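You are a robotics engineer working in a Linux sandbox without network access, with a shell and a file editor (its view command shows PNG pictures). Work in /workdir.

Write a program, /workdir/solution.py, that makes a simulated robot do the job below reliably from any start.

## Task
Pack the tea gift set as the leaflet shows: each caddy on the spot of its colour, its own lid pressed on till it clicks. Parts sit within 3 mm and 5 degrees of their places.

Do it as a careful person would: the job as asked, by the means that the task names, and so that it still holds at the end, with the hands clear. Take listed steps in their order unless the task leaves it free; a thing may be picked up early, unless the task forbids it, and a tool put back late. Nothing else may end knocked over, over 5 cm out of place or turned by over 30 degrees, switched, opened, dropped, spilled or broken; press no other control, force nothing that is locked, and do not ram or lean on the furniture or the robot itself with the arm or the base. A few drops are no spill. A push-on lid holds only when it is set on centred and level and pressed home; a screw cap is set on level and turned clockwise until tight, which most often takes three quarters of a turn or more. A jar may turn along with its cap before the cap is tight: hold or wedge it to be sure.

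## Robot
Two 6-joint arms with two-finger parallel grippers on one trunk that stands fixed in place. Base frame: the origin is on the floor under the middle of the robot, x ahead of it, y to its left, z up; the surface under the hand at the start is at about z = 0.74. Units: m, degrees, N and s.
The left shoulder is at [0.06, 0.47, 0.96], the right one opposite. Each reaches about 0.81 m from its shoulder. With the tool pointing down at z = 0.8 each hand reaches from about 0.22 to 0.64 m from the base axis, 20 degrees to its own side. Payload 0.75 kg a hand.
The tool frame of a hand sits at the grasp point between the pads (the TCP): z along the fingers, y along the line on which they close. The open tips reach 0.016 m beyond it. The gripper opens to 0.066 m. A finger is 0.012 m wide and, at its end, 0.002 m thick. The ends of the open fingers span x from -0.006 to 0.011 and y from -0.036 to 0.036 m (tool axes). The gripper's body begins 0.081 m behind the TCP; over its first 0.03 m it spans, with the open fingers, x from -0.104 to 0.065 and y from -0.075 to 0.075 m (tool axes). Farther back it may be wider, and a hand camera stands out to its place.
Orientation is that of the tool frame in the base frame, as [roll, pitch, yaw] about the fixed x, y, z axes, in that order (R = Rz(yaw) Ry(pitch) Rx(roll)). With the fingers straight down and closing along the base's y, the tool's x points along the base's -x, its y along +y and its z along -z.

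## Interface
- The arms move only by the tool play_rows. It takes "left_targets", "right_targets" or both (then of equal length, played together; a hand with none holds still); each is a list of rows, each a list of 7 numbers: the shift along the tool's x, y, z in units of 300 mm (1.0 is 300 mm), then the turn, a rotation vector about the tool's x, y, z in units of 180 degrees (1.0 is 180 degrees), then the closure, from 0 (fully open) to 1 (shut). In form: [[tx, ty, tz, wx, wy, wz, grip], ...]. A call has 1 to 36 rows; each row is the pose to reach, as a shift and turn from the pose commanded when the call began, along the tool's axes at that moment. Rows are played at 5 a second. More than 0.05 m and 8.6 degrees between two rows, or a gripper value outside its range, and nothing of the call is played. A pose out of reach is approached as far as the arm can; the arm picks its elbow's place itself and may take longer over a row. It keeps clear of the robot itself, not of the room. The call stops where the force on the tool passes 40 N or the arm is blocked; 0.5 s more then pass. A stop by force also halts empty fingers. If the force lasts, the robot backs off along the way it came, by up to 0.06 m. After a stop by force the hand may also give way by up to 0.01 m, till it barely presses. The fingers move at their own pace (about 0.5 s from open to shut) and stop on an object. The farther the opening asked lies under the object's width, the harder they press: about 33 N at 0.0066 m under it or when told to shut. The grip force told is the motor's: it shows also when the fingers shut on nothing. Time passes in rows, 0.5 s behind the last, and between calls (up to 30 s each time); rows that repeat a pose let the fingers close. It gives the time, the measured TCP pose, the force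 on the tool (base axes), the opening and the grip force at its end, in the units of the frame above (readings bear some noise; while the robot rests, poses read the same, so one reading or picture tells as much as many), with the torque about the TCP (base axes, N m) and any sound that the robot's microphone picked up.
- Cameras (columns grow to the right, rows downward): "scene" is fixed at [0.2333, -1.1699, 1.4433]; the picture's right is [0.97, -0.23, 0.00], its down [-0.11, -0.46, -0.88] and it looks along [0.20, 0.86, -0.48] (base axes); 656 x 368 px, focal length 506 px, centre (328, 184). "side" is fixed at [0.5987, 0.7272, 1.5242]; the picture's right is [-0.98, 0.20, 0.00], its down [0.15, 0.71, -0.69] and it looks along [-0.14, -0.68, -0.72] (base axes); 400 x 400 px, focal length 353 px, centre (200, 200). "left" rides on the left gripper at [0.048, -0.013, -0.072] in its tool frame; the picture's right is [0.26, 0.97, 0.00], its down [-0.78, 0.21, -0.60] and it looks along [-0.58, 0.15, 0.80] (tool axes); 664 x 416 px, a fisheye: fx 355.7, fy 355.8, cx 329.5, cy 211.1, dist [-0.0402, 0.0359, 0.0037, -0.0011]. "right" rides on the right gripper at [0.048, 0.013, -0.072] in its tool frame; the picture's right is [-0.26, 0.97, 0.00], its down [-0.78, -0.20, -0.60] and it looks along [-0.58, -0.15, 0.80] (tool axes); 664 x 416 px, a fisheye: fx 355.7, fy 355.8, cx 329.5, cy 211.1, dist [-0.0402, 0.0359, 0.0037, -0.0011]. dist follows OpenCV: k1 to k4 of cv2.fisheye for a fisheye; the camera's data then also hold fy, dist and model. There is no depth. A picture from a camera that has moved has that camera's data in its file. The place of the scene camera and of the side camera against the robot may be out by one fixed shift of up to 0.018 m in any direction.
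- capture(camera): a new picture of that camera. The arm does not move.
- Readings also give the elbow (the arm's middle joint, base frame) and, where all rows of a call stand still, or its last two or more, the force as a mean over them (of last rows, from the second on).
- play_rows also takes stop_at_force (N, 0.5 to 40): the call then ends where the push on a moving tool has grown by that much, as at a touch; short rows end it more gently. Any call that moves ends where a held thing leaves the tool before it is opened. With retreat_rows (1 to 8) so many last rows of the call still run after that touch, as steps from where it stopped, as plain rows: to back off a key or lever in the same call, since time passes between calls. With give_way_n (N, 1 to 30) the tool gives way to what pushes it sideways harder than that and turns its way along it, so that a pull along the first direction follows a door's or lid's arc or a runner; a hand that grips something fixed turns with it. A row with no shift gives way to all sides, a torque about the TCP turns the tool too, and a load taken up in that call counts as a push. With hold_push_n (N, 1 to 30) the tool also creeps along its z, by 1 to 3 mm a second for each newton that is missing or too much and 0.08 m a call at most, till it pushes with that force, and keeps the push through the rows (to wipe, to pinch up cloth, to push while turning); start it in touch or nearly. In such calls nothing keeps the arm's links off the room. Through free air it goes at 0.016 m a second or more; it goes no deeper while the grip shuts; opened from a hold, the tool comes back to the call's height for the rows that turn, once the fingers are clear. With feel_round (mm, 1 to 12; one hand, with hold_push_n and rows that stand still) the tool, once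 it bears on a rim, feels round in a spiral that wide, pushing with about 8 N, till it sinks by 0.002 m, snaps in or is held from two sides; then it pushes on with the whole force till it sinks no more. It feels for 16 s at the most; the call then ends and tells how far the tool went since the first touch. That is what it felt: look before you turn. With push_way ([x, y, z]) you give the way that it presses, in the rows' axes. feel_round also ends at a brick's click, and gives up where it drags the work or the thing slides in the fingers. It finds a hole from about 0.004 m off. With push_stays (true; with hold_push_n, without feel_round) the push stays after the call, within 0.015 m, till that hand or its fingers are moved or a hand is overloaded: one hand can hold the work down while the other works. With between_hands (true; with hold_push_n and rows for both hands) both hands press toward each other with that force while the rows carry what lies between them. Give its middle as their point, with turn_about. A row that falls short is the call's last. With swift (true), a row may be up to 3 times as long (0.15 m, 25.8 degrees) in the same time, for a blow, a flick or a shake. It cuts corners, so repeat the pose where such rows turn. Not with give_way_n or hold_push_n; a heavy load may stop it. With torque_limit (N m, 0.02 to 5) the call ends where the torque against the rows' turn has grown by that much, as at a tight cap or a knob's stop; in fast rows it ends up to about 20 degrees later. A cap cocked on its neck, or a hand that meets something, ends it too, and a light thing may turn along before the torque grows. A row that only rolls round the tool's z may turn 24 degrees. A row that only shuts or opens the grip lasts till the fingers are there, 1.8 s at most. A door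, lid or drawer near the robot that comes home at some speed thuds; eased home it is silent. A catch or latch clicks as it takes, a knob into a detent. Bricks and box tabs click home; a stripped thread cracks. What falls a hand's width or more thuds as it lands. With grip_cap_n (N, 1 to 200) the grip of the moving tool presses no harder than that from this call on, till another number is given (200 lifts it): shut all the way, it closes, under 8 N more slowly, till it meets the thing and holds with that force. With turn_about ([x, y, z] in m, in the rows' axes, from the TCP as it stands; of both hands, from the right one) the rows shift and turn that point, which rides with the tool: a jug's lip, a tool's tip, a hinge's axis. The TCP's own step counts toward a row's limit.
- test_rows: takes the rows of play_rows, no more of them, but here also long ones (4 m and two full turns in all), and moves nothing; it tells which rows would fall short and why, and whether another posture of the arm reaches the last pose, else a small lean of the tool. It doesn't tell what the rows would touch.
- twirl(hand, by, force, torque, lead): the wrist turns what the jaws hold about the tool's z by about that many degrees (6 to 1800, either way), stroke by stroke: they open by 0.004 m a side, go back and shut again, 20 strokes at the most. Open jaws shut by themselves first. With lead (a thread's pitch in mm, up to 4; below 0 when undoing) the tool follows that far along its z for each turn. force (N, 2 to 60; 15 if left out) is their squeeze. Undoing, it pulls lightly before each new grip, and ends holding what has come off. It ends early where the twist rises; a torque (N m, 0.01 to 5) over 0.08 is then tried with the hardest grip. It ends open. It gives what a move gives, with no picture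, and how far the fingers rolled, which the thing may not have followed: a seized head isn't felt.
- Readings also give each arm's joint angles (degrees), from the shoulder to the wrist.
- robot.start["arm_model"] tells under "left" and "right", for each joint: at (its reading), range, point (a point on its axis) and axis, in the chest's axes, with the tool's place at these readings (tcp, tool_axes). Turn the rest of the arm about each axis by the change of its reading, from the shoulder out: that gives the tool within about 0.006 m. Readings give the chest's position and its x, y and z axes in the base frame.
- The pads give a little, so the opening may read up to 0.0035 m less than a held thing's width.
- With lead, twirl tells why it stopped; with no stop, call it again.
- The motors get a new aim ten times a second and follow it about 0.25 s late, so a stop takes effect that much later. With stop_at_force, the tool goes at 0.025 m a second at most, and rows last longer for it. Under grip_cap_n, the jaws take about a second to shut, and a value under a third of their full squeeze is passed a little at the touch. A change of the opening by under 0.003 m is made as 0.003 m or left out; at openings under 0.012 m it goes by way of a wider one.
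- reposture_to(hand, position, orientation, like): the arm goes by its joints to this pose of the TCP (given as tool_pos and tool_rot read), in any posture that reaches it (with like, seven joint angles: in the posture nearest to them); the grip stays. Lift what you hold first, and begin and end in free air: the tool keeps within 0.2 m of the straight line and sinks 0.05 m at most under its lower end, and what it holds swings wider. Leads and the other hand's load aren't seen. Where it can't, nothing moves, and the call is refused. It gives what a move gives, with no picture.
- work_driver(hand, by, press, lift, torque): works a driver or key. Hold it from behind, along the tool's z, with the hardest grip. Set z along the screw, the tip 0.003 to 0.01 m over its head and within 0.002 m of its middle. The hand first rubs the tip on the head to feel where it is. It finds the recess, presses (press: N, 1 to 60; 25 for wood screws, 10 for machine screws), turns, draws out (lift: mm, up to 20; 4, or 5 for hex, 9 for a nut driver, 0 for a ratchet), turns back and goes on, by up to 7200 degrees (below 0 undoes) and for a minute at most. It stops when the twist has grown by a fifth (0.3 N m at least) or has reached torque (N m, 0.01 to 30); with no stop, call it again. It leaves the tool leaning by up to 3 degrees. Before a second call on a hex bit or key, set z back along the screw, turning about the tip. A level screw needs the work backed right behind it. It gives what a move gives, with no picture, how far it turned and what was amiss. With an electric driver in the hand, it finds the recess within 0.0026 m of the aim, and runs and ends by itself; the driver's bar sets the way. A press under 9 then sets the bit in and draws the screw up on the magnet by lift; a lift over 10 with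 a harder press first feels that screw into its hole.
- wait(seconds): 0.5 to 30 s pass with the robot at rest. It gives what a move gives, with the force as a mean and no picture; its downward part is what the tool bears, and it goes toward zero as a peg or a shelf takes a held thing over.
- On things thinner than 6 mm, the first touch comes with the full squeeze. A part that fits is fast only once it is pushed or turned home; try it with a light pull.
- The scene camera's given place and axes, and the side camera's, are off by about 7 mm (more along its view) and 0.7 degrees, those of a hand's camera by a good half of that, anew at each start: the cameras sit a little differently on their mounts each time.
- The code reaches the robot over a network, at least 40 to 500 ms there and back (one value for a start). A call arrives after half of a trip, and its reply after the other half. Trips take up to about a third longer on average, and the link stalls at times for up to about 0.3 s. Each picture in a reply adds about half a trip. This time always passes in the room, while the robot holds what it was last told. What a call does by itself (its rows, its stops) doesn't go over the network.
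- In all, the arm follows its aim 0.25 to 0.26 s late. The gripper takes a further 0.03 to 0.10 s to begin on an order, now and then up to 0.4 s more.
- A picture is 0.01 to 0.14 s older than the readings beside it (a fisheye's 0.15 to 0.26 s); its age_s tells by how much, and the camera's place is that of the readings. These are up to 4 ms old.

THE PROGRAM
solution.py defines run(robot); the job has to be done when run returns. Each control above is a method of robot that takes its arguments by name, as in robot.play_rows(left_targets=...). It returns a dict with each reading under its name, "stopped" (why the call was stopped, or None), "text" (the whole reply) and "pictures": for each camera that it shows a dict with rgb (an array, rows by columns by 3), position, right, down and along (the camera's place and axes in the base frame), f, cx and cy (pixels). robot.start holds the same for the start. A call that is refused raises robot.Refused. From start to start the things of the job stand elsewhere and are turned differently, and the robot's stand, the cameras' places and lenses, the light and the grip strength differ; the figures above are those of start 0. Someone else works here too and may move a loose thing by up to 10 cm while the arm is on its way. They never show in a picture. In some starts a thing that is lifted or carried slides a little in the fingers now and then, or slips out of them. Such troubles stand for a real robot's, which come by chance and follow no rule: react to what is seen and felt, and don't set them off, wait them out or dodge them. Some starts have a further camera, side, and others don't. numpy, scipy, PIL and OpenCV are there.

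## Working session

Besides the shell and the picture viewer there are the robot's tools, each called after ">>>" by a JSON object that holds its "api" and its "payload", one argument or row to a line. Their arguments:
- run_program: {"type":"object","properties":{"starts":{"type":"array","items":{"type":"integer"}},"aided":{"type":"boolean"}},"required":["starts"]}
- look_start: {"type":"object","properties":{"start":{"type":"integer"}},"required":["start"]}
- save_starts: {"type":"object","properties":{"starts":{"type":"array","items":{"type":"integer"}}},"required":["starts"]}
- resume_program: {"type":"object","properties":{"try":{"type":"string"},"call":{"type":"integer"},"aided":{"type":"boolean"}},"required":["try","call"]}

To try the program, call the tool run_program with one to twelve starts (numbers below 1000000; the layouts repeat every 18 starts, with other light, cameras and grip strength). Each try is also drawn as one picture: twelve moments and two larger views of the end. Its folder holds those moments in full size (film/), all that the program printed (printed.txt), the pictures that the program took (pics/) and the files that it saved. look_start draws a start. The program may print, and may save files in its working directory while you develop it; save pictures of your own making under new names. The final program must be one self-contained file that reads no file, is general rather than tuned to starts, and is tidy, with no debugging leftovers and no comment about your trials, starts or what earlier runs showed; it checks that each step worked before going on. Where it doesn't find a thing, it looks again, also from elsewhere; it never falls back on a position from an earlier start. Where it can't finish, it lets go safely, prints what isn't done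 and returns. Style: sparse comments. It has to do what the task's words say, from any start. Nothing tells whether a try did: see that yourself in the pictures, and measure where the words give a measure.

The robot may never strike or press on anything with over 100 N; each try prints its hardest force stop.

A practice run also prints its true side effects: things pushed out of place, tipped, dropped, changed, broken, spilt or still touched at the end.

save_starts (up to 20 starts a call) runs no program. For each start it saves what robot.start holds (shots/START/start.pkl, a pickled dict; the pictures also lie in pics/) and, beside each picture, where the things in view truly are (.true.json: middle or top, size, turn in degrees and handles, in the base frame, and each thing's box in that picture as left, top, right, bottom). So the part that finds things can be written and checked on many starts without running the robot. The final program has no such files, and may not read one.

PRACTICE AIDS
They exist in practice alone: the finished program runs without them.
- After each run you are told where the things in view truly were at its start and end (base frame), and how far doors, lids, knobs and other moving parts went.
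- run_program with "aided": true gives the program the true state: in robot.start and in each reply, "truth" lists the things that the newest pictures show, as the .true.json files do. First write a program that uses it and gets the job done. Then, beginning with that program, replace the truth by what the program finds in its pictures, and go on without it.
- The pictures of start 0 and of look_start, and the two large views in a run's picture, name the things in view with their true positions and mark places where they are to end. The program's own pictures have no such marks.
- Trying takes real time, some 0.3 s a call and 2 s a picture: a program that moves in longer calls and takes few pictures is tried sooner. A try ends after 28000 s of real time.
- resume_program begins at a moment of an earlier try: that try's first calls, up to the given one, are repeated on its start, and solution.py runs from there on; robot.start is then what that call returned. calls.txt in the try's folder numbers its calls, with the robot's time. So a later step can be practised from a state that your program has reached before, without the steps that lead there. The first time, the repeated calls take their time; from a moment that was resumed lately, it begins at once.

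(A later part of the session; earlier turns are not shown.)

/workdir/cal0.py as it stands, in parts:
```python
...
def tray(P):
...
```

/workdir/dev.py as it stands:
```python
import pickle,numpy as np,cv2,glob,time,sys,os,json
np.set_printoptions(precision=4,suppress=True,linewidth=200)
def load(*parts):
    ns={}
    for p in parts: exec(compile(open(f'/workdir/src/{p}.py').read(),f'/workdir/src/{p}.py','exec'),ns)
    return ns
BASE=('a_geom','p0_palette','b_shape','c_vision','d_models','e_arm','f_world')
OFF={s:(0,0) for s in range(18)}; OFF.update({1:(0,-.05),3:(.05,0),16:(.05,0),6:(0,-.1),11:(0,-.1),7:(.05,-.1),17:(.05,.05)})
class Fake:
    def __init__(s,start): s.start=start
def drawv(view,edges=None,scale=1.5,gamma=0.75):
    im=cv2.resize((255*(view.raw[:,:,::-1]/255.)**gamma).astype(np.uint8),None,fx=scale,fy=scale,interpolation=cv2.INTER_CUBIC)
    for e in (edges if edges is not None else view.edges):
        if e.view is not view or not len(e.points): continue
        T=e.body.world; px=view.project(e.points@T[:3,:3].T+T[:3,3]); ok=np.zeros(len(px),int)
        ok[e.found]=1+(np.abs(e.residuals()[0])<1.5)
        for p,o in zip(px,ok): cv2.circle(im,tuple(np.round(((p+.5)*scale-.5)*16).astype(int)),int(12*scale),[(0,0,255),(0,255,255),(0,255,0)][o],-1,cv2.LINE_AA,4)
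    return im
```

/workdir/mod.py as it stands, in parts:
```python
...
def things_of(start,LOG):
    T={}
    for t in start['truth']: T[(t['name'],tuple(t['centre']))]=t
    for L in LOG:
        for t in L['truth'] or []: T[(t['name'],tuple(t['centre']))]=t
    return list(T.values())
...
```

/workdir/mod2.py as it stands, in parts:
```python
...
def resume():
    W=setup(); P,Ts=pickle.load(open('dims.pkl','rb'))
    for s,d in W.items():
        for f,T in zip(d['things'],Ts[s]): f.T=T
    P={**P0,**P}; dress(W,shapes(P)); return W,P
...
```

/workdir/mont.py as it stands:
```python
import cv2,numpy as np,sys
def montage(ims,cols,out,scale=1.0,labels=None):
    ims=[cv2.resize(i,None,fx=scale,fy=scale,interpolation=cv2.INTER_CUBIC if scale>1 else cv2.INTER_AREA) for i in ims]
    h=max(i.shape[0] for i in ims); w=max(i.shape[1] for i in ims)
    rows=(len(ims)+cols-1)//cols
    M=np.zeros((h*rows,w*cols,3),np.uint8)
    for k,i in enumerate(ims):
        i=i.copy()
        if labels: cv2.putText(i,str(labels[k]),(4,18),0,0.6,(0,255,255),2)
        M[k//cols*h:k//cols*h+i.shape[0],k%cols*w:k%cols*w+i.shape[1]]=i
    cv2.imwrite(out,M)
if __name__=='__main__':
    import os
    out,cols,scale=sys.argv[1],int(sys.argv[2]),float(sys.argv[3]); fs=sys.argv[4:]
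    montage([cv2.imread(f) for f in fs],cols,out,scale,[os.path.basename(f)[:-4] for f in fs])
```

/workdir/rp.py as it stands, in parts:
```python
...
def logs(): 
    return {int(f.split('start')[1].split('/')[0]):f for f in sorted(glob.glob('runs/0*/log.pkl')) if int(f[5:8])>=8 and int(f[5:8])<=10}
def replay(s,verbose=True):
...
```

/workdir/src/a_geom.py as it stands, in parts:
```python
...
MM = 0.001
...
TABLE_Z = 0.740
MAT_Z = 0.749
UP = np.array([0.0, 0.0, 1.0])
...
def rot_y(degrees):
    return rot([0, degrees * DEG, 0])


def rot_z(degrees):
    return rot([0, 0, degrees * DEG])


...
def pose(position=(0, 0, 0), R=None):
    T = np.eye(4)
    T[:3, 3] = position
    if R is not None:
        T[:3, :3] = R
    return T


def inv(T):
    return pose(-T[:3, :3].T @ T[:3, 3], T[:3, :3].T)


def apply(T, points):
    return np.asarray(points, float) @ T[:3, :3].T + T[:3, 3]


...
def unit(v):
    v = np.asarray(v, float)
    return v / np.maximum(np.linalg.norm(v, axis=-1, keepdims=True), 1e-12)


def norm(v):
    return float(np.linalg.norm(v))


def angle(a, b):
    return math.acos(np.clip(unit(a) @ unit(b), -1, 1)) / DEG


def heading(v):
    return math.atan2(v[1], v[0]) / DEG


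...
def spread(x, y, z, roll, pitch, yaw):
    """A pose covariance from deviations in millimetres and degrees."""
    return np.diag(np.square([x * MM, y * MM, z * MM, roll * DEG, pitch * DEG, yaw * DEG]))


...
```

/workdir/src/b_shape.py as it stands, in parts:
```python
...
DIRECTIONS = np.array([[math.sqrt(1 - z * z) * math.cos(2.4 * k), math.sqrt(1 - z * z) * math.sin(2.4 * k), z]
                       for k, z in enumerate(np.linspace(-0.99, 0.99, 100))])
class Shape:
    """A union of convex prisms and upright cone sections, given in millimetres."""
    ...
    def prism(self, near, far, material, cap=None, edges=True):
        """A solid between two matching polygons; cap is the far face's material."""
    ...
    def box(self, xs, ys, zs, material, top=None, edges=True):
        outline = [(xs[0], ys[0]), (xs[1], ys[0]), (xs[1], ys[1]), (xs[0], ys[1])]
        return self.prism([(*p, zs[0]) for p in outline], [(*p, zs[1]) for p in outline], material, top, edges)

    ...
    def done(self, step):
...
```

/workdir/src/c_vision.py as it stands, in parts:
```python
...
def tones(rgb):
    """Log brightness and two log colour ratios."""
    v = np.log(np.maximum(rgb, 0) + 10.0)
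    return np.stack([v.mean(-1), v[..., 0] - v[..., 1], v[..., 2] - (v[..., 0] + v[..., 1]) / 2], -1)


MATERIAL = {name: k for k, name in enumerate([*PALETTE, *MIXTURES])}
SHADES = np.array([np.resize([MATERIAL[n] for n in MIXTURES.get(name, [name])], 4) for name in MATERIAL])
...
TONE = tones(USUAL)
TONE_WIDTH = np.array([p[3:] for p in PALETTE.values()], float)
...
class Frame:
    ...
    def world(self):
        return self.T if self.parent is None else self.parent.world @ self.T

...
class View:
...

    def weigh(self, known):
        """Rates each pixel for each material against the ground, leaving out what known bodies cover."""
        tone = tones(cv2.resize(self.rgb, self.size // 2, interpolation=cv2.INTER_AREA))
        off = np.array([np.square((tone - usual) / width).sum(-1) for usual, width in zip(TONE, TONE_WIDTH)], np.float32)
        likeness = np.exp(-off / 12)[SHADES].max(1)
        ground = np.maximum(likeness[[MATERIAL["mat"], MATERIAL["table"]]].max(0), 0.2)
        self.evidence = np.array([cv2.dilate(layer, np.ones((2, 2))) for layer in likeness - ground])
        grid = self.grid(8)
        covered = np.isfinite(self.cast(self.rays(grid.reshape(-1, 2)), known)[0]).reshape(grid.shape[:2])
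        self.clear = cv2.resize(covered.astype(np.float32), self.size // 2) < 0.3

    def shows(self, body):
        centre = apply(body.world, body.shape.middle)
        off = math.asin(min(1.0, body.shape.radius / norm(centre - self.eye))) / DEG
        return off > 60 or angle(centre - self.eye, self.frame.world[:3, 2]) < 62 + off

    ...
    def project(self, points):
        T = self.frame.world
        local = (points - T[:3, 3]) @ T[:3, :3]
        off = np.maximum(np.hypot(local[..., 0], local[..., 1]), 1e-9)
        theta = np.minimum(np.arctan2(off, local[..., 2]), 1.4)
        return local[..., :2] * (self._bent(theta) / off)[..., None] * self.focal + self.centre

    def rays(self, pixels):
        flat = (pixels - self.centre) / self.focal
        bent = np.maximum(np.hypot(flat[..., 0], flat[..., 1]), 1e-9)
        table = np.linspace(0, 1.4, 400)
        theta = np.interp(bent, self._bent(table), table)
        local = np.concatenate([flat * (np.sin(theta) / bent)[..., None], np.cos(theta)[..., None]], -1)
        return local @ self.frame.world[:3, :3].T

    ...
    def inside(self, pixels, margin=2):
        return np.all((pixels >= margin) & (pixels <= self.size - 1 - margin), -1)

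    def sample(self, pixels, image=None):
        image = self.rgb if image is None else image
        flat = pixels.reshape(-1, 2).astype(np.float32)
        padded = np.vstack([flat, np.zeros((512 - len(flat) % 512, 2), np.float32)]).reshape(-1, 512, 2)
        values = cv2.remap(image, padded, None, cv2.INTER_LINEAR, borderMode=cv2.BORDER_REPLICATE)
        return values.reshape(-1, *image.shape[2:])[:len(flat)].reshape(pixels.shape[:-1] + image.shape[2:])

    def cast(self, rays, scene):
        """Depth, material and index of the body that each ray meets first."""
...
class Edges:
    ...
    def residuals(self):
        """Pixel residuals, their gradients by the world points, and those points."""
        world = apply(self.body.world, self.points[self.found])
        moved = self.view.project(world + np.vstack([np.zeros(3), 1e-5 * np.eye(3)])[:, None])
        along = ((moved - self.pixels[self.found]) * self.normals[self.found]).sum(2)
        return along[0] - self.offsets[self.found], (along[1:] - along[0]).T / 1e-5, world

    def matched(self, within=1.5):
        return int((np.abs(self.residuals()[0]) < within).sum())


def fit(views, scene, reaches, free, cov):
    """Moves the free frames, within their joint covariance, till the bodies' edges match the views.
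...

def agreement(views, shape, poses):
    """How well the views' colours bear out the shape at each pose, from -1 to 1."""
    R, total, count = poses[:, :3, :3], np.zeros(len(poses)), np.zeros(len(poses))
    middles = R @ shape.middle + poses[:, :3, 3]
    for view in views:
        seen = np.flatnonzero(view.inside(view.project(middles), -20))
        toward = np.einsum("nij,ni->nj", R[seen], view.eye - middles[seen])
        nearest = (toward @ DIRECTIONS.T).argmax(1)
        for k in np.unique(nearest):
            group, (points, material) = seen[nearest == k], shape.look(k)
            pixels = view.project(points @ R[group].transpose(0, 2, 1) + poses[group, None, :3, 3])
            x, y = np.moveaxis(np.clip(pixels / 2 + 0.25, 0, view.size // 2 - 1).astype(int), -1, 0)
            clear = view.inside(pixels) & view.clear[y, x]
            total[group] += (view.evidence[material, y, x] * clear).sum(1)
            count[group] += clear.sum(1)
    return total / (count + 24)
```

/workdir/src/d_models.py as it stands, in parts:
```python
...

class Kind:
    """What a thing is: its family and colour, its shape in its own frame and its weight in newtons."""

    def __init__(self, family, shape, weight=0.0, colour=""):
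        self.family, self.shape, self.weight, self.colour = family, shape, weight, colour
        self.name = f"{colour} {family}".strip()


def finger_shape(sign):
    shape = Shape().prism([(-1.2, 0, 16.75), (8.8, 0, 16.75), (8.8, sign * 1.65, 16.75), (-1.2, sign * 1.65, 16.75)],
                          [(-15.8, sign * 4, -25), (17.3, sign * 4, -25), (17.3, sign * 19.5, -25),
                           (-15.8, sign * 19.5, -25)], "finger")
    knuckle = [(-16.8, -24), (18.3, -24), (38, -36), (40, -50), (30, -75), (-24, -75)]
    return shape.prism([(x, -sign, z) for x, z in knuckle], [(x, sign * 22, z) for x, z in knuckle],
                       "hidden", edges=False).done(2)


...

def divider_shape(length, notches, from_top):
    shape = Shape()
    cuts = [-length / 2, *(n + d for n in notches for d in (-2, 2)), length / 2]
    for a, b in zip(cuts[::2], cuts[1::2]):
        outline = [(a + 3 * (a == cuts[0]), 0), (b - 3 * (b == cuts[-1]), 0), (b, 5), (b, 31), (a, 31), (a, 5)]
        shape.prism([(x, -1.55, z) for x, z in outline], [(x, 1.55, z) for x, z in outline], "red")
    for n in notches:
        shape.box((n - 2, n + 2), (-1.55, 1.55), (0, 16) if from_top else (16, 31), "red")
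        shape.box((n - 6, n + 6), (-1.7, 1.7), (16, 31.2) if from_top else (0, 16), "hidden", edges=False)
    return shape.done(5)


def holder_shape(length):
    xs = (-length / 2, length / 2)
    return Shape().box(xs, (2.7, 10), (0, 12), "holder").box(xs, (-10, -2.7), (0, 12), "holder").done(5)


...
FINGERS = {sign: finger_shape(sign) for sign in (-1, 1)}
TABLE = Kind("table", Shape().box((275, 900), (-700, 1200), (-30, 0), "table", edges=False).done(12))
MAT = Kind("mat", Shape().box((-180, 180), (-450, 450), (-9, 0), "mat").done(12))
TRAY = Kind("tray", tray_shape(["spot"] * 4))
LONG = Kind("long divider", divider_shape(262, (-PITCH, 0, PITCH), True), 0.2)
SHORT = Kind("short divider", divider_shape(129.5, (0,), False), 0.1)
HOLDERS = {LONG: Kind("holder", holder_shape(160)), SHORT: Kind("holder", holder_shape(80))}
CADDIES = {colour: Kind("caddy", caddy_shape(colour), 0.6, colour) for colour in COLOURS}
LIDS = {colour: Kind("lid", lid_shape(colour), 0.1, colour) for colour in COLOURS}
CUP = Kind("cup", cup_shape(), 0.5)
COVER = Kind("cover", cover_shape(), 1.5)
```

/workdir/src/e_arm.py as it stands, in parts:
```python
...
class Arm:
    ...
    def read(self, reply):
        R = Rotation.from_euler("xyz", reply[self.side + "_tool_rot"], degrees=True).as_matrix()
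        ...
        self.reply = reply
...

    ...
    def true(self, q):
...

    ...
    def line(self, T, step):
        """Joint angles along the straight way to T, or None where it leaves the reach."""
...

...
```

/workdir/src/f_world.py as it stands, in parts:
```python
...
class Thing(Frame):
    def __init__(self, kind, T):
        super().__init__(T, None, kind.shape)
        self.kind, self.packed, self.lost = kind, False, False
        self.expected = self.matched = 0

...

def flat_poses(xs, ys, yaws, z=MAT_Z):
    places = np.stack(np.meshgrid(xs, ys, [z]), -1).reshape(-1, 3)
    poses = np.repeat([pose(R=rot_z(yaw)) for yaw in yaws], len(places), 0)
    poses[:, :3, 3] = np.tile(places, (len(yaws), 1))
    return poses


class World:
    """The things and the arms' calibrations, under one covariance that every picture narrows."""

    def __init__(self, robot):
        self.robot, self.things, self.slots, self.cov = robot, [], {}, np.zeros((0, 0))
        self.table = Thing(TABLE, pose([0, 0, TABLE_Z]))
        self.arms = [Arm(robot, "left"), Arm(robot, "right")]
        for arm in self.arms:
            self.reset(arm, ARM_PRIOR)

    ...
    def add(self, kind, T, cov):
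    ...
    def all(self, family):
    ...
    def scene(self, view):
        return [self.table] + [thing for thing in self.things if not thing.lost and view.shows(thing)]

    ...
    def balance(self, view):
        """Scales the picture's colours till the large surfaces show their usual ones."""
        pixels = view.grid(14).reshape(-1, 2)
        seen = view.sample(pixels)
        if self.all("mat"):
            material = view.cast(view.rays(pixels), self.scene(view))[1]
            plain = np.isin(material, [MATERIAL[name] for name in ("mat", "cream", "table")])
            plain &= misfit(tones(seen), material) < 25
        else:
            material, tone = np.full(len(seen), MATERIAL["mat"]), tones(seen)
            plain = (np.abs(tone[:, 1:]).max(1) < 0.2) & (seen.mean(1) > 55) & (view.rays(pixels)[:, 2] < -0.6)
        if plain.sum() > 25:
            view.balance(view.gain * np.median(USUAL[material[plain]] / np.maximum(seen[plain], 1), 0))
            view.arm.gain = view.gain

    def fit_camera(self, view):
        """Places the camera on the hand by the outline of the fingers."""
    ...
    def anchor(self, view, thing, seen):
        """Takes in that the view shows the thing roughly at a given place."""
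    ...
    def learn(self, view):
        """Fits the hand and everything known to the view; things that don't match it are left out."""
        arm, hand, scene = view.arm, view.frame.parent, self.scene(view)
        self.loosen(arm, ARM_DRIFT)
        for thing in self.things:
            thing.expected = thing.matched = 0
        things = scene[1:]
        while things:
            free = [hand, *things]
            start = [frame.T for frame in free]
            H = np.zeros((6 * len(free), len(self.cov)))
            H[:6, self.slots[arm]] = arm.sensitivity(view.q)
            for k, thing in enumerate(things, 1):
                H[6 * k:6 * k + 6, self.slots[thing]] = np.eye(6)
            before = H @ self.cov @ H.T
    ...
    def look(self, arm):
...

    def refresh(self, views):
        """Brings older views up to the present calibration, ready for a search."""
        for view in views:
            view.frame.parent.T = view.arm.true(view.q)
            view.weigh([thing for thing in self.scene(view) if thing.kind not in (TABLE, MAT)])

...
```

View /workdir/v/a.png

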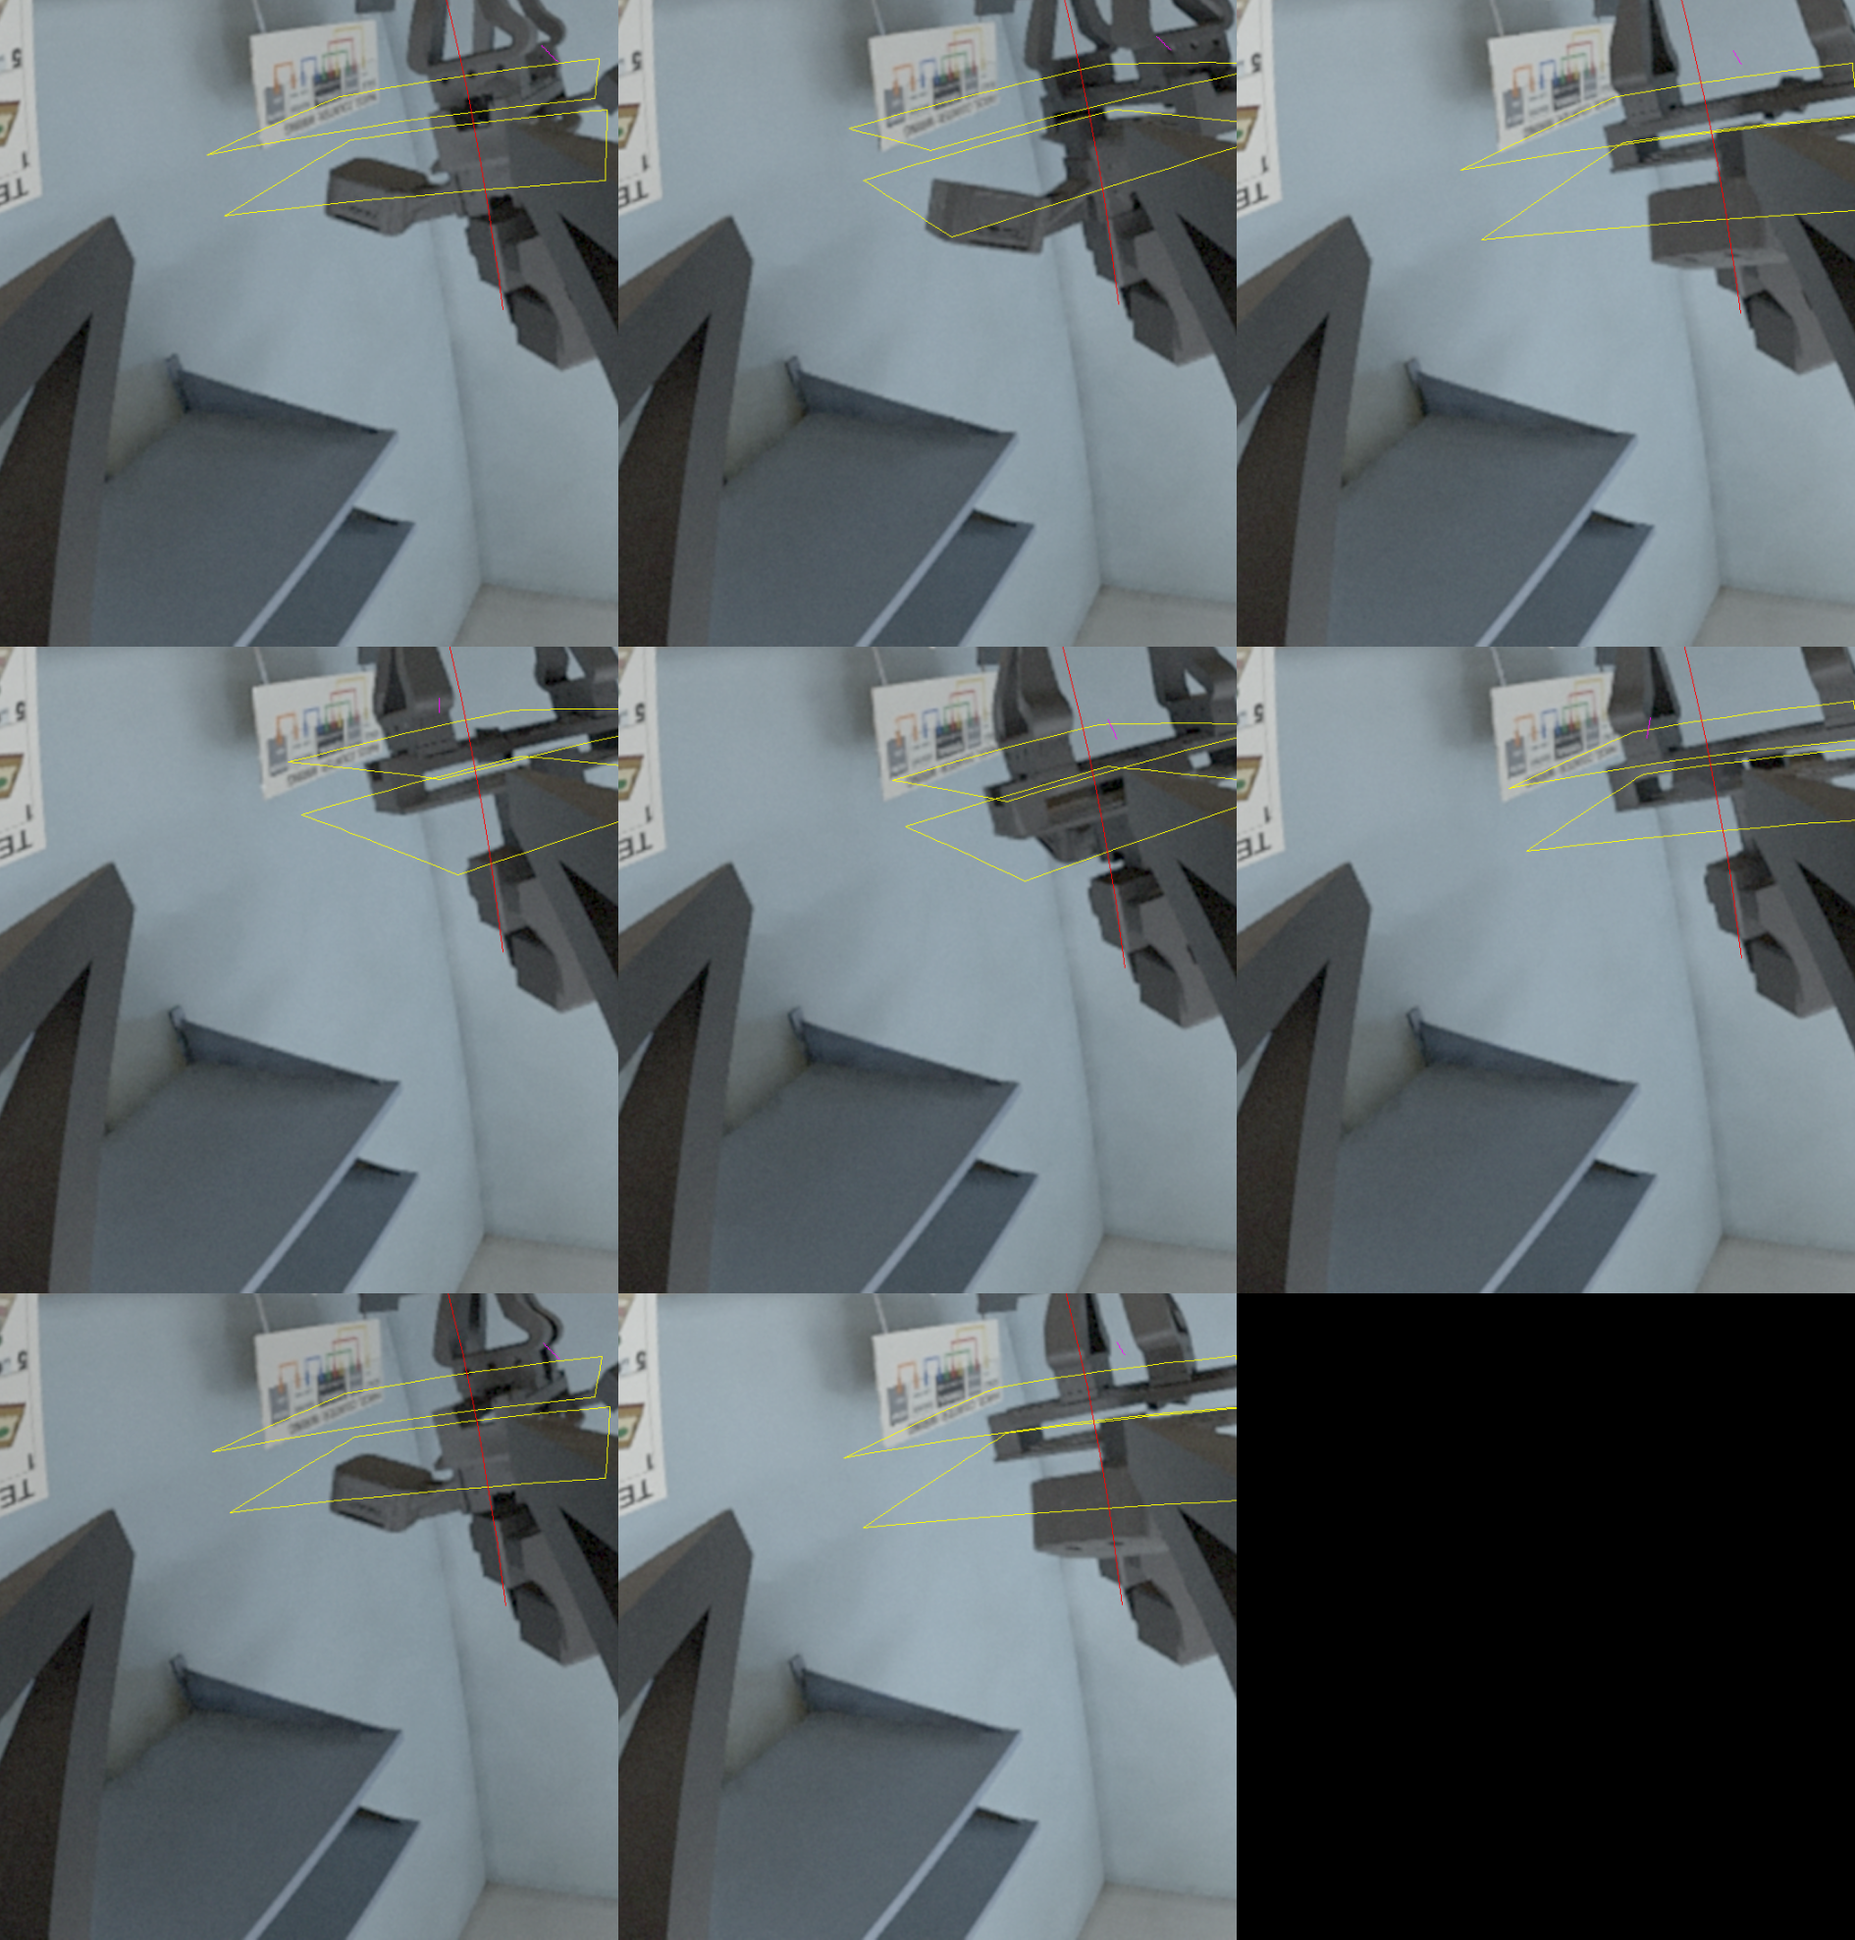

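```bash
cd /workdir
python - <<'E'
s=open('/workdir/src/c_vision.py').read()
a=s.index("    def weigh(self"); b=s.index("    def shows(self")
s=s[:a]+'''    def weigh(self):
        """Rates each pixel for each material against the bare ground."""
        tone = tones(cv2.resize(self.rgb, self.size // 2, interpolation=cv2.INTER_AREA)).astype(np.float32)
        off = [np.square((tone - np.float32(usual)) / np.float32(width)).sum(-1) for usual, width in zip(TONE, TONE_WIDTH)]
        likeness = np.exp(np.array(off) / -12)[SHADES].max(1)
        ground = np.maximum(likeness[[MATERIAL["mat"], MATERIAL["table"]]].max(0), 0.2)
        self.evidence = np.array([cv2.dilate(layer, np.ones((2, 2))) for layer in likeness - ground])
        self.clear = np.ones(ground.shape, bool)
        self.mask([])

    def mask(self, known):
        """Leaves what the fingers and known bodies cover out of searches."""
        grid = self.grid(6)
        covered = np.isfinite(self.cast(self.rays(grid.reshape(-1, 2)), known)[0]).reshape(grid.shape[:2])
        self.clear &= cv2.resize(covered.astype(np.float32), self.size // 2) < 0.3

'''+s[b:]
a=s.index("def agreement(")
s=s[:a]+'''def agreement(views, shape, poses, skip=1):
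    """How well the views' colours bear out the shape at each pose, from -1 to 1."""
    R, total, count = poses[:, :3, :3], np.zeros(len(poses)), np.zeros(len(poses))
    middles = R @ shape.middle + poses[:, :3, 3]
    for view in views:
        distance = np.linalg.norm(view.eye - middles, axis=1)
        seen = np.flatnonzero(view.inside(view.project(middles), -20) & (distance < 0.55))
        nearest = (np.einsum("nij,ni->nj", R[seen], view.eye - middles[seen]) @ DIRECTIONS.T).argmax(1)
        for k in np.unique(nearest):
            group, (points, material) = seen[nearest == k], shape.look(k)
            pixels = view.project(points[::skip] @ R[group].transpose(0, 2, 1) + poses[group, None, :3, 3])
            x, y = np.moveaxis(np.clip(pixels / 2 + 0.25, 0, view.size // 2 - 1).astype(int), -1, 0)
            weight = (view.inside(pixels) & view.clear[y, x]) * skip * np.minimum(0.33 / distance[group, None], 1) ** 2
            total[group] += (view.evidence[material[::skip], y, x] * weight).sum(1)
            count[group] += weight.sum(1)
    return total / (count + 16)
'''
open('/workdir/src/c_vision.py','w').write(s)
E
cat > t18.py <<'E'
from mod2 import *
W,P=resume()
ims=[]
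for s in (19,21,24,25,18,20):
    d=W[s]; o=OFF[s%18]
    xs,ys=np.meshgrid(np.arange(.25,1.0,.0016),np.arange(-.8,.8,.0016),indexing='ij'); pts=np.stack([xs,ys,0*xs+.742],-1)[::-1,::-1]
    acc=np.zeros(pts.shape); wt=np.zeros(pts.shape[:2])
    for v in d['views']:
        if v.tag not in('area','first'): continue
        px=v.project(pts); r=unit(pts-v.eye); ok=v.inside(px)&~np.isfinite(v.cast(r.reshape(-1,3),[])[0]).reshape(wt.shape)
        w=ok*np.abs(r[...,2])**25; acc+=v.sample(px)*w[...,None]; wt+=w
    im=(255*(np.clip(acc/np.maximum(wt,1e-30)[...,None],0,255)/255)**.8).astype(np.uint8)[...,::-1].copy()
    for x in np.arange(.3,1,.1): cv2.line(im,(0,int((1-x)/.0016)),(1000,int((1-x)/.0016)),(255,255,255),1)
    for y in np.arange(-.6,.7,.2): cv2.line(im,(int((.8-y)/.0016),0),(int((.8-y)/.0016),470),(255,255,255),1)
    ims.append(im)
montage(ims,2,'v/a.png',.95,[19,21,24,25,18,20])
E
OMP_NUM_THREADS=1 python t18.py
```

```text
(no output)
```

View /workdir/v/a.png

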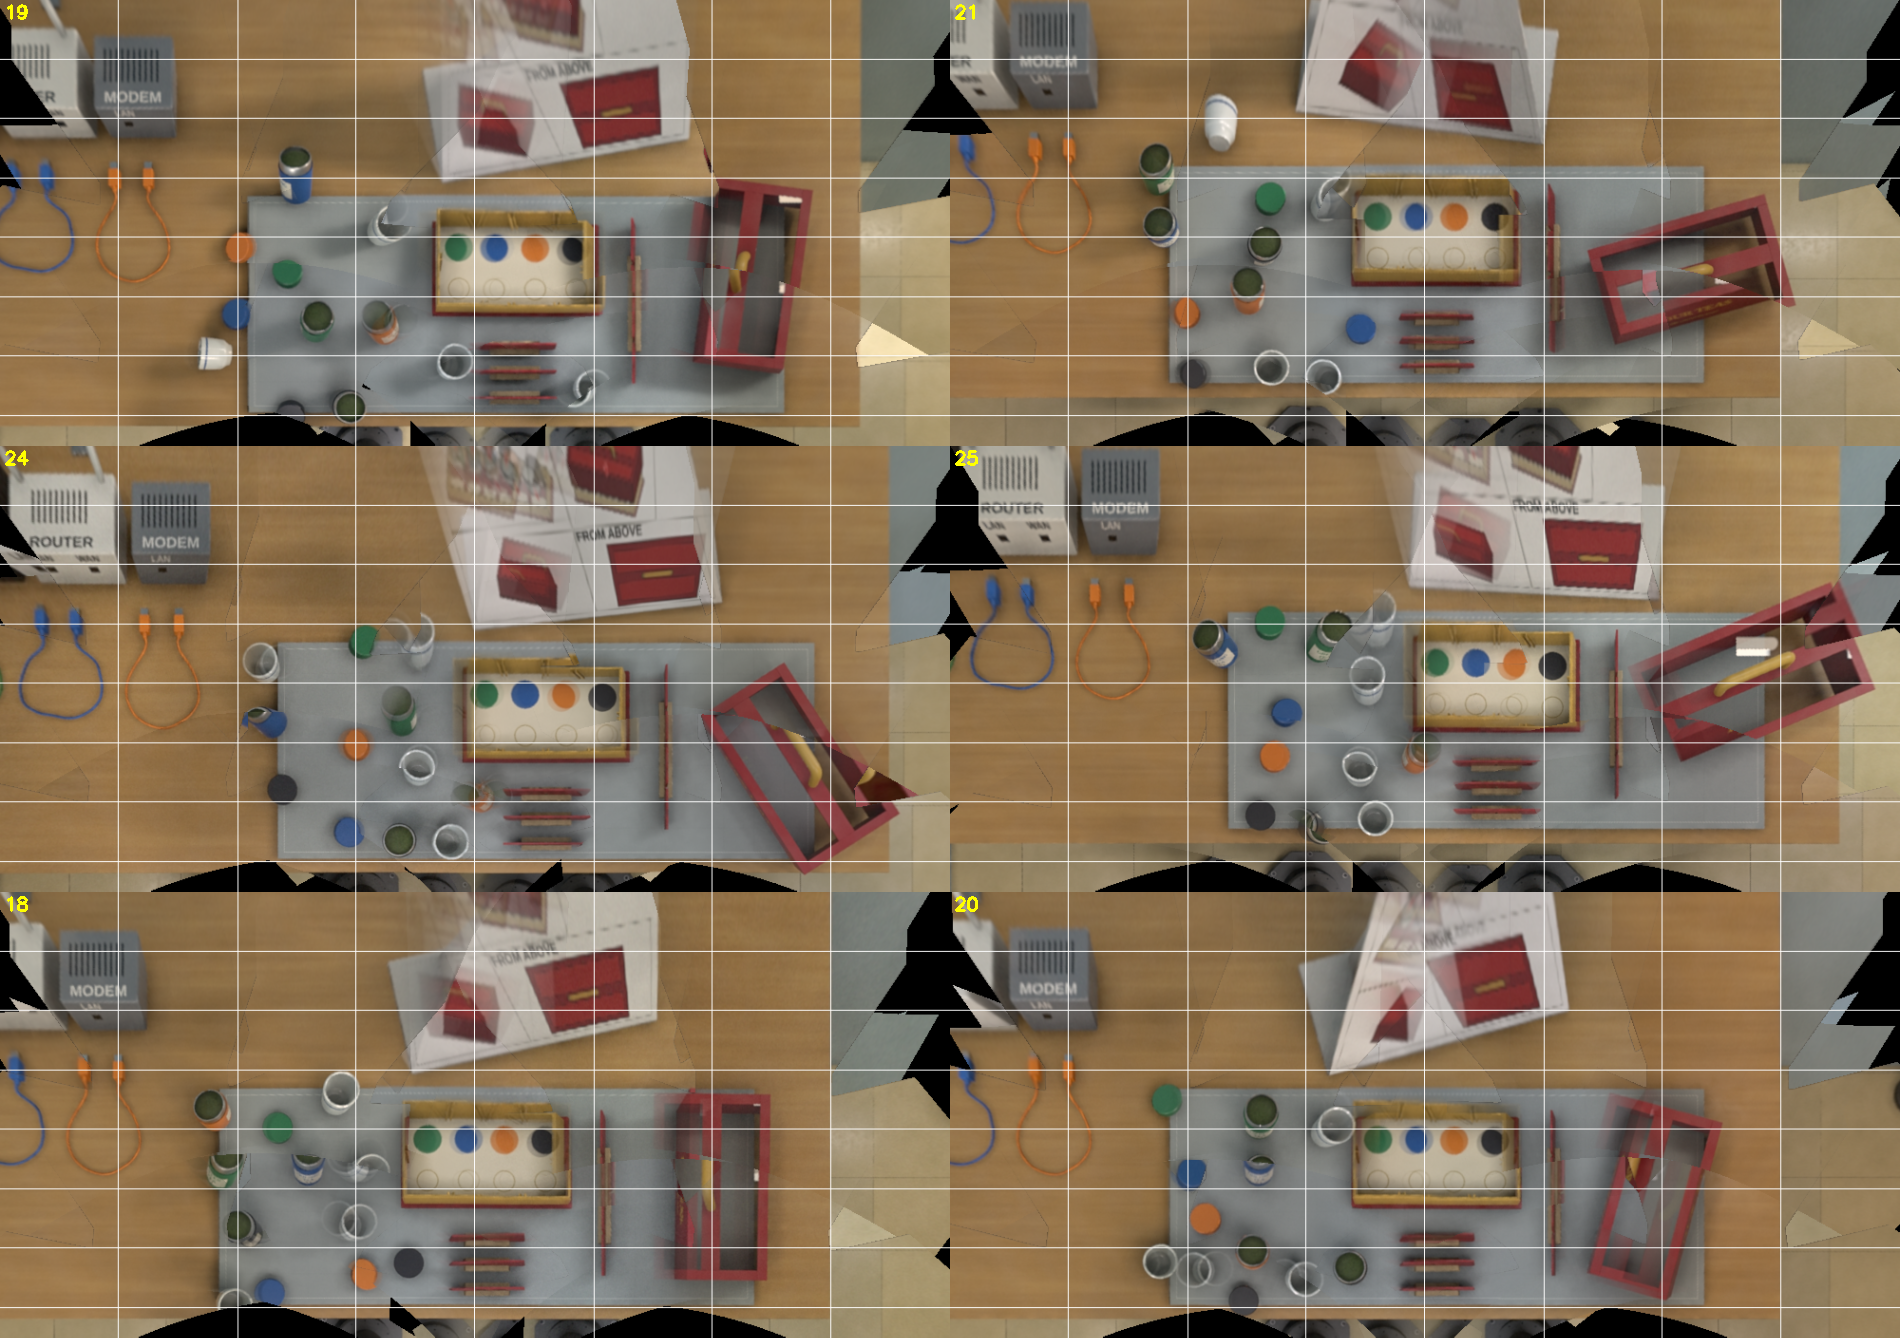

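```bash
cd /workdir && python - <<'E'
s=open('/workdir/src/d_models.py').read()
a=s.index("class Kind"); b=s.index("def finger_shape")
s=s[:a]+'''class Kind:
    """What a thing is: its family and colour, its shape in its own frame and its weight in newtons."""

    def __init__(self, family, shape, weight=0.0, colour=""):
        self.family, self.shape, self.weight, self.colour = family, shape, weight, colour
        self.name = f"{colour} {family}".strip()
        self.round = family in ("caddy", "lid", "cup")
        self.height = shape.high[2]


'''+s[b:]
a=s.index("def divider_shape"); b=s.index("def holder_shape")
s=s[:a]+'''def divider_shape(length, notches, from_top):
    shape = Shape()
    cuts = [-length / 2, *(n + d for n in notches for d in (-2, 2)), length / 2]
    for a, b in zip(cuts[::2], cuts[1::2]):
        outline = [(a + 3 * (a == cuts[0]), 0), (b - 3 * (b == cuts[-1]), 0), (b, 5), (b, 31.6), (a, 31.6), (a, 5)]
        shape.prism([(x, -1.55, z) for x, z in outline], [(x, 1.55, z) for x, z in outline], "red")
    for n in notches:
        shape.box((n - 2, n + 2), (-1.55, 1.55), (0, 16) if from_top else (16, 31.6), "red")
        shape.box((n - 6, n + 6), (-1.7, 1.7), (16, 31.8) if from_top else (0, 16), "hidden", edges=False)
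    return shape.done(5)


'''+s[b:]
a=s.index("TABLE = Kind"); b=s.index("MAT = Kind")
s=s[:a]+'''TABLE = Kind("table", Shape().box((-205, 500), (-580, 1200), (-39, -9), "table", edges=False).done(12))
LEAFLET = Kind("leaflet", Shape().prism([(205, -330, -9), (480, -330, -9), (480, -330, 450), (300, -330, 450)],
                                        [(205, 170, -9), (480, 170, -9), (480, 170, 450), (300, 170, 450)],
                                        "any", edges=False).done(12))
'''+s[b:]
s=s.replace("divider_shape(262,","divider_shape(262.6,").replace("divider_shape(129.5,","divider_shape(129.8,")
open('/workdir/src/d_models.py','w').write(s)

s=open('/workdir/src/f_world.py').read()
s=s.replace("        self.table = Thing(TABLE, pose([0, 0, TABLE_Z]))\n","        self.tray = self.mat = None\n        self.surroundings = []\n")
s=s.replace("return [self.table] + [thing for thing in self.things if not thing.lost and view.shows(thing)]","return [thing for thing in self.surroundings + self.things if not thing.lost and view.shows(thing)]")
s=s.replace('if self.all("mat"):','if self.mat:')
s=s.replace("things = scene[1:]","things = [thing for thing in scene if thing in self.slots]")
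s=s.replace("    def __init__(self, kind, T):\n        super().__init__(T, None, kind.shape)","    def __init__(self, kind, T, parent=None):\n        super().__init__(T, parent, kind.shape)")
a=s.index("def flat_poses"); b=s.index("class World")
s=s[:a]+s[b:]
a=s.index("    def refresh(")
s=s[:a].rstrip()+"\n"
open('/workdir/src/f_world.py','w').write(s)
E
cat > src/g_search.py <<'E'


# ---------------------------------------------------------------- finding things

ROOM = np.array([(0.27, -0.66), (0.82, 0.60)])


def lattice(low, high, step):
    return np.stack(np.meshgrid(*(np.arange(a, b, step) for a, b in zip(low, high))), -1).reshape(-1, 2)


def overhang(mat, places):
    """How far places lie outside the mat, and the outward direction."""
    local = (places - mat.T[:2, 3]) @ mat.T[:2, :2]
    outside = (local - np.clip(local, MAT.shape.low[:2], MAT.shape.high[:2])) @ mat.T[:2, :2].T
    return np.linalg.norm(outside, axis=-1), unit(outside)


def level_poses(places, yaws, z=MAT_Z):
    poses = np.repeat([pose(R=rot_z(yaw)) for yaw in yaws], len(places), 0)
    poses[:, :2, 3], poses[:, 2, 3] = np.tile(places, (len(yaws), 1)), z
    return poses


def standing_poses(kind, mat, places):
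    """Round things on their foot: on the mat, on the table, or leaning over the mat's edge."""
    out, direction = overhang(mat, places)
    foot = kind.shape.cones[0, 4]
    tilt = np.where((out > 0) & (out < foot), np.arcsin((MAT_Z - TABLE_Z) / (foot + out)), 0)
    poses = level_poses(places, [0], np.where(out < foot, MAT_Z - out * np.tan(tilt), TABLE_Z))
    poses[:, :3, :3] = Rotation.from_rotvec(np.cross(UP, np.pad(direction, ((0, 0), (0, 1)))) * tilt[:, None]).as_matrix()
    return poses


def lying_poses(kind, mat, places):
    lying = pose(R=rot_y(87 if kind is CUP else 90))
    ground = np.where(overhang(mat, places)[0] > 0, TABLE_Z, MAT_Z)
    yaws = range(0, 360, 20)
    return level_poses(places, yaws, np.tile(ground, len(yaws)) + 23.7 * MM) @ lying @ pose(-kind.shape.middle)


def tilt_of(T):
    return angle(T[:3, 2], UP)


def rest_spread(world, kind, T, across):
    """How uncertain a resting pose is; only by the mat's edge or on its side can a thing be out of level."""
    edge = overhang(world.mat, T[:2, 3] + 0.006 * DIRECTIONS[44:56, :2])[0] if kind.round else np.zeros(1)
    if tilt_of(T) > 45:
        return spread(across, across, 3, 8, 8, 8)
    if edge.max() > 0 and edge.min() < 0.025:
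        return spread(across, across, 2.5, 7, 7, 1)
    return spread(across, across, 0.15, 0.1, 0.1, 1 if kind.round else across)


def candidates(world, kind, low, high):
    if kind is TRAY or kind is COVER:
        return [level_poses(lattice(low, high, 0.014), range(0, 360 if kind is TRAY else 180, 8))]
    if not kind.round:
        return [level_poses(lattice(low, high, 0.005), range(0, 180, 10))]
    standing = standing_poses(kind, world.mat, lattice(low, high, 0.005))
    return [standing] + [lying_poses(kind, world.mat, lattice(low, high, 0.009))] * (kind.family != "lid")


def sharpen(views, kind, T):
    """The best-fitting level pose in the close neighbourhood of T."""
    for step in (3 * MM, 1.2 * MM):
        near = level_poses(lattice((-2 * step,) * 2, (2.1 * step,) * 2, step) * [2, 1], np.arange(-3, 4) * step * 500, 0)
        T = T @ near[agreement(views, kind.shape, T @ near).argmax()]
    return T


def sightings(world, kind, views, low=ROOM[0], high=ROOM[1], count=1):
    """Poses at which both colours and edges show a thing of the kind, the best first."""
    found, others = [], [thing for thing in world.things if not thing.lost and thing.parent is None]
    for poses in candidates(world, kind, low, high):
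        middles = poses[:, :3, :3] @ kind.shape.middle + poses[:, :3, 3]
        scores = agreement(views, kind.shape, poses, 6) if len(poses) > 4000 else np.zeros(len(poses))
        keep = np.argsort(-scores)[:4000]
        poses, middles = poses[keep], middles[keep]
        scores = agreement(views, kind.shape, poses)
        for other in (thing for thing in others if kind.round and thing.kind.round):
            scores[np.linalg.norm(middles - apply(other.T, other.shape.middle), axis=1) < 0.03] = -1
        for _ in range(count + 2):
            best = scores.argmax()
            if scores[best] < 0.03:
                break
            scores[np.linalg.norm(middles - middles[best], axis=1) < 0.03] = -1
            thing = Thing(kind, poses[best] if kind.round else sharpen(views, kind, poses[best]))
            showing = [view for view in views if view.shows(thing) and norm(view.eye - middles[best]) < 0.5]
            reach = 0.005 * 355 / min([norm(view.eye - middles[best]) for view in showing], default=1) + 3
            cov = rest_spread(world, kind, thing.T, 4)
            edges, _ = fit(showing, [thing, *world.surroundings, *others], {thing: min(reach, 22)}, [thing], cov)
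            share = sum(edge.matched(1.8) for edge in edges) / (sum(edge.expected for edge in edges) + 15)
            found.append((share, agreement(views, kind.shape, thing.T[None])[0], thing.T))
    return sorted(found, key=lambda f: -f[0] - f[1])
E
cat > dev.py <<'E'
import pickle,numpy as np,cv2,glob,time,sys,os,json
np.set_printoptions(precision=4,suppress=True,linewidth=200)
def load(*parts):
    ns={}
    for p in parts: exec(compile(open(f'/workdir/src/{p}.py').read(),f'/workdir/src/{p}.py','exec'),ns)
    return ns
BASE=('a_geom','p0_palette','b_shape','c_vision','d_models','e_arm','f_world','g_search')
OFF={s:(0,0) for s in range(18)}; OFF.update({1:(0,-.05),3:(.05,0),16:(.05,0),6:(0,-.1),11:(0,-.1),7:(.05,-.1),17:(.05,.05)})
class Fake:
    def __init__(s,start): s.start=start
def drawv(view,edges=None,scale=1.5,gamma=0.75):
    im=cv2.resize((255*(view.raw[:,:,::-1]/255.)**gamma).astype(np.uint8),None,fx=scale,fy=scale,interpolation=cv2.INTER_CUBIC)
    for e in (edges if edges is not None else view.edges):
        if e.view is not view or not len(e.points): continue
        T=e.body.world; px=view.project(e.points@T[:3,:3].T+T[:3,3]); ok=np.zeros(len(px),int)
        ok[e.found]=1+(np.abs(e.residuals()[0])<1.5)
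        for p,o in zip(px,ok): cv2.circle(im,tuple(np.round(((p+.5)*scale-.5)*16).astype(int)),int(12*scale),[(0,0,255),(0,255,255),(0,255,0)][o],-1,cv2.LINE_AA,4)
    return im
E
cat > t19.py <<'E'
from rp import *
from mod import things_of
def go(s):
    start,LOG=pickle.load(open(logs()[s],'rb')); TR=things_of(start,LOG)
    w=World(Fake(start)); A={a.side:a for a in w.arms}; views=[]; t0=time.time()
    for arm in w.arms: w.fit_camera(w.view(arm,start['pictures'][arm.side]))
    for L in LOG:
        if L['tag']=='close': continue
        arm=A[L['side']]; arm.width=L['width']; v=w.view(arm,L['picture']); v.tag=L['tag']
        if L['tag']=='first':
            v.weigh(); F=sightings(w,TRAY,[v],(.35,-.35),(.8,.3)); T=F[0][2]
            print(s,'tray',[(round(a,2),round(b,2)) for a,b,_ in F],T[:3,3],round(heading(T[:3,0])))
            if w.tray is None:
                w.tray=w.add(TRAY,T,spread(50,50,.01,.001,.001,5)); w.mat=w.add(MAT,T@pose([-.055,0,0]),spread(30,30,.01,.001,.001,5))
                w.surroundings=[Thing(TABLE,pose(),w.mat),Thing(LEAFLET,pose(),w.mat)]
            w.anchor(v,w.tray,T[:3,3])
        w.learn(v); views.append(v)
    off=np.array([*OFF[s%18],0])+[.54,-.02,MAT_Z]; G=pose(off)@inv(w.tray.T); print(' tray',w.tray.T[:3,3]-off,heading(w.tray.T[:3,0]),time.time()-t0)
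    for v in views: v.frame.parent.T=v.arm.true(v.q); v.weigh(); v.mask([w.tray])
    for kind,n in [(COVER,1),(LONG,1),(SHORT,3),*[(k,1) for k in CADDIES.values()],*[(k,1) for k in LIDS.values()],(CUP,4)]:
        t0=time.time(); F=sightings(w,kind,views,count=n); out=[]; got=0
        for sh,ag,T in F:
            c=apply(G@T,kind.shape.middle); C=[t for t in TR if all(x in t['name'] for x in kind.name.split()) and ('lid' in t['name'])==(kind.family=='lid')]
            t=min(C,key=lambda t:norm(t['centre'][:2]-c[:2]),default=None)
            dup=any(norm(apply(o.T,o.shape.middle)-apply(T,kind.shape.middle))<.03 for o in w.things if o.kind is kind)
            if got<n and not dup:
                got+=1; th=w.add(kind,T,rest_spread(w,kind,T,2))
                for v in views: v.mask([th])
                out.append(f"*{sh:.2f}/{ag:.2f}"+(f" e={norm(t['centre'][:2]-c[:2])*1e3:.0f},{tilt_of(T)-t['tilt']:.0f}" if t else '')+('' if tilt_of(T)<2 else f' t{tilt_of(T):.0f}'))
            elif not dup and len(out)<n+2: out.append(f"{sh:.2f}/{ag:.2f}")
        print(f'  {kind.name:14s} {time.time()-t0:.1f}s',' '.join(out),flush=True)
for s in sys.argv[1:]: go(int(s))
E
sed -i 's/int(f\[5:8\])<=10/int(f[5:8])<=9/' rp.py
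export OMP_NUM_THREADS=1; python t19.py 19 > v/o1.txt 2>&1 & python t19.py 24 > v/o2.txt 2>&1; wait; cat v/o1.txt v/o2.txt
```

```text
19 tray [(0.69, np.float64(0.29)), (0.57, np.float64(0.23)), (0.48, np.float64(0.15))] [ 0.5256 -0.0714  0.749 ] 1
19 tray [(0.7, np.float64(0.34)), (0.48, np.float64(0.25)), (0.38, np.float64(0.19))] [ 0.5379 -0.0851  0.749 ] 0
 tray [ 0.0056  0.0064 -0.    ] 0.5251256219988804 3.6859707832336426
  cover          2.5s *0.86/0.39 e=0,0 0.03/0.03
  long divider   9.4s *0.53/0.51 e=0,0 0.00/0.48
  short divider  9.9s *0.00/0.66 e=426,0
  green caddy    4.5s *0.78/0.48 e=2,0 0.77/0.25 0.37/0.19
  blue caddy     4.0s *0.88/0.46 e=2,-0 t19 0.66/0.19 0.36/0.18
  orange caddy   3.9s *0.82/0.37 e=1,0 0.35/0.25 0.39/0.16
  black caddy    4.5s *0.77/0.38 e=1,0 0.41/0.29 0.47/0.19
  green lid      1.1s *0.87/0.58 e=2,0
  blue lid       1.2s *0.67/0.61 e=1,-8 t4
  orange lid     1.3s *0.87/0.66 e=1,1 t15 0.21/0.02
  black lid      1.3s *0.49/0.41 0.27/0.37 0.27/0.32
  cup            5.9s *0.88/0.20 e=3,-1 t86 *0.90/0.10 e=1,0 *0.86/0.08 e=1,0 *0.84/0.07 e=1,0 0.51/-0.00 0.00/0.09
24 tray [(0.86, np.float64(0.28)), (0.58, np.float64(0.2)), (0.13, np.float64(0.16))] [ 0.5345 -0.1163  0.749 ] -4
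24 tray [(0.72, np.float64(0.37)), (0.36, np.float64(0.22)), (0.35, np.float64(0.12))] [ 0.5494 -0.1354  0.749 ] 4
 tray [ 0.0042  0.0014 -0.    ] 0.12569502793247517 3.6483681201934814
  cover          2.9s *0.92/0.42 e=1,0 0.59/0.31 0.49/0.29
  long divider   9.2s *0.59/0.51 e=0,0 0.00/0.52 0.00/0.52
  short divider  9.3s *0.48/0.58 e=0,0 *0.00/0.68 e=390,0 *0.00/0.61 e=445,0
  green caddy    5.2s *0.93/0.52 e=1,0 0.59/0.25 0.45/0.28
  blue caddy     4.8s *0.86/0.49 e=2,1 t19 0.45/0.27 0.48/0.20
  orange caddy   5.8s *0.81/0.40 e=1,0 0.36/0.17 0.25/0.21
  black caddy    4.4s *0.59/0.40 e=2,0 0.36/0.38 0.29/0.36
  green lid      0.8s *0.83/0.44 e=2,1
  blue lid       0.8s *0.65/0.60 e=2,0
  orange lid     1.0s *0.82/0.54 e=1,0 0.00/0.08 0.00/0.06
  black lid      1.0s *0.78/0.47 t20 0.34/0.41 0.15/0.39
  cup            4.9s *0.89/0.06 e=1,0 *0.87/0.07 e=1,0 *0.84/0.04 e=2,-0 t6 *0.82/0.06 e=1,0 0.28/0.06 0.07/0.06
```

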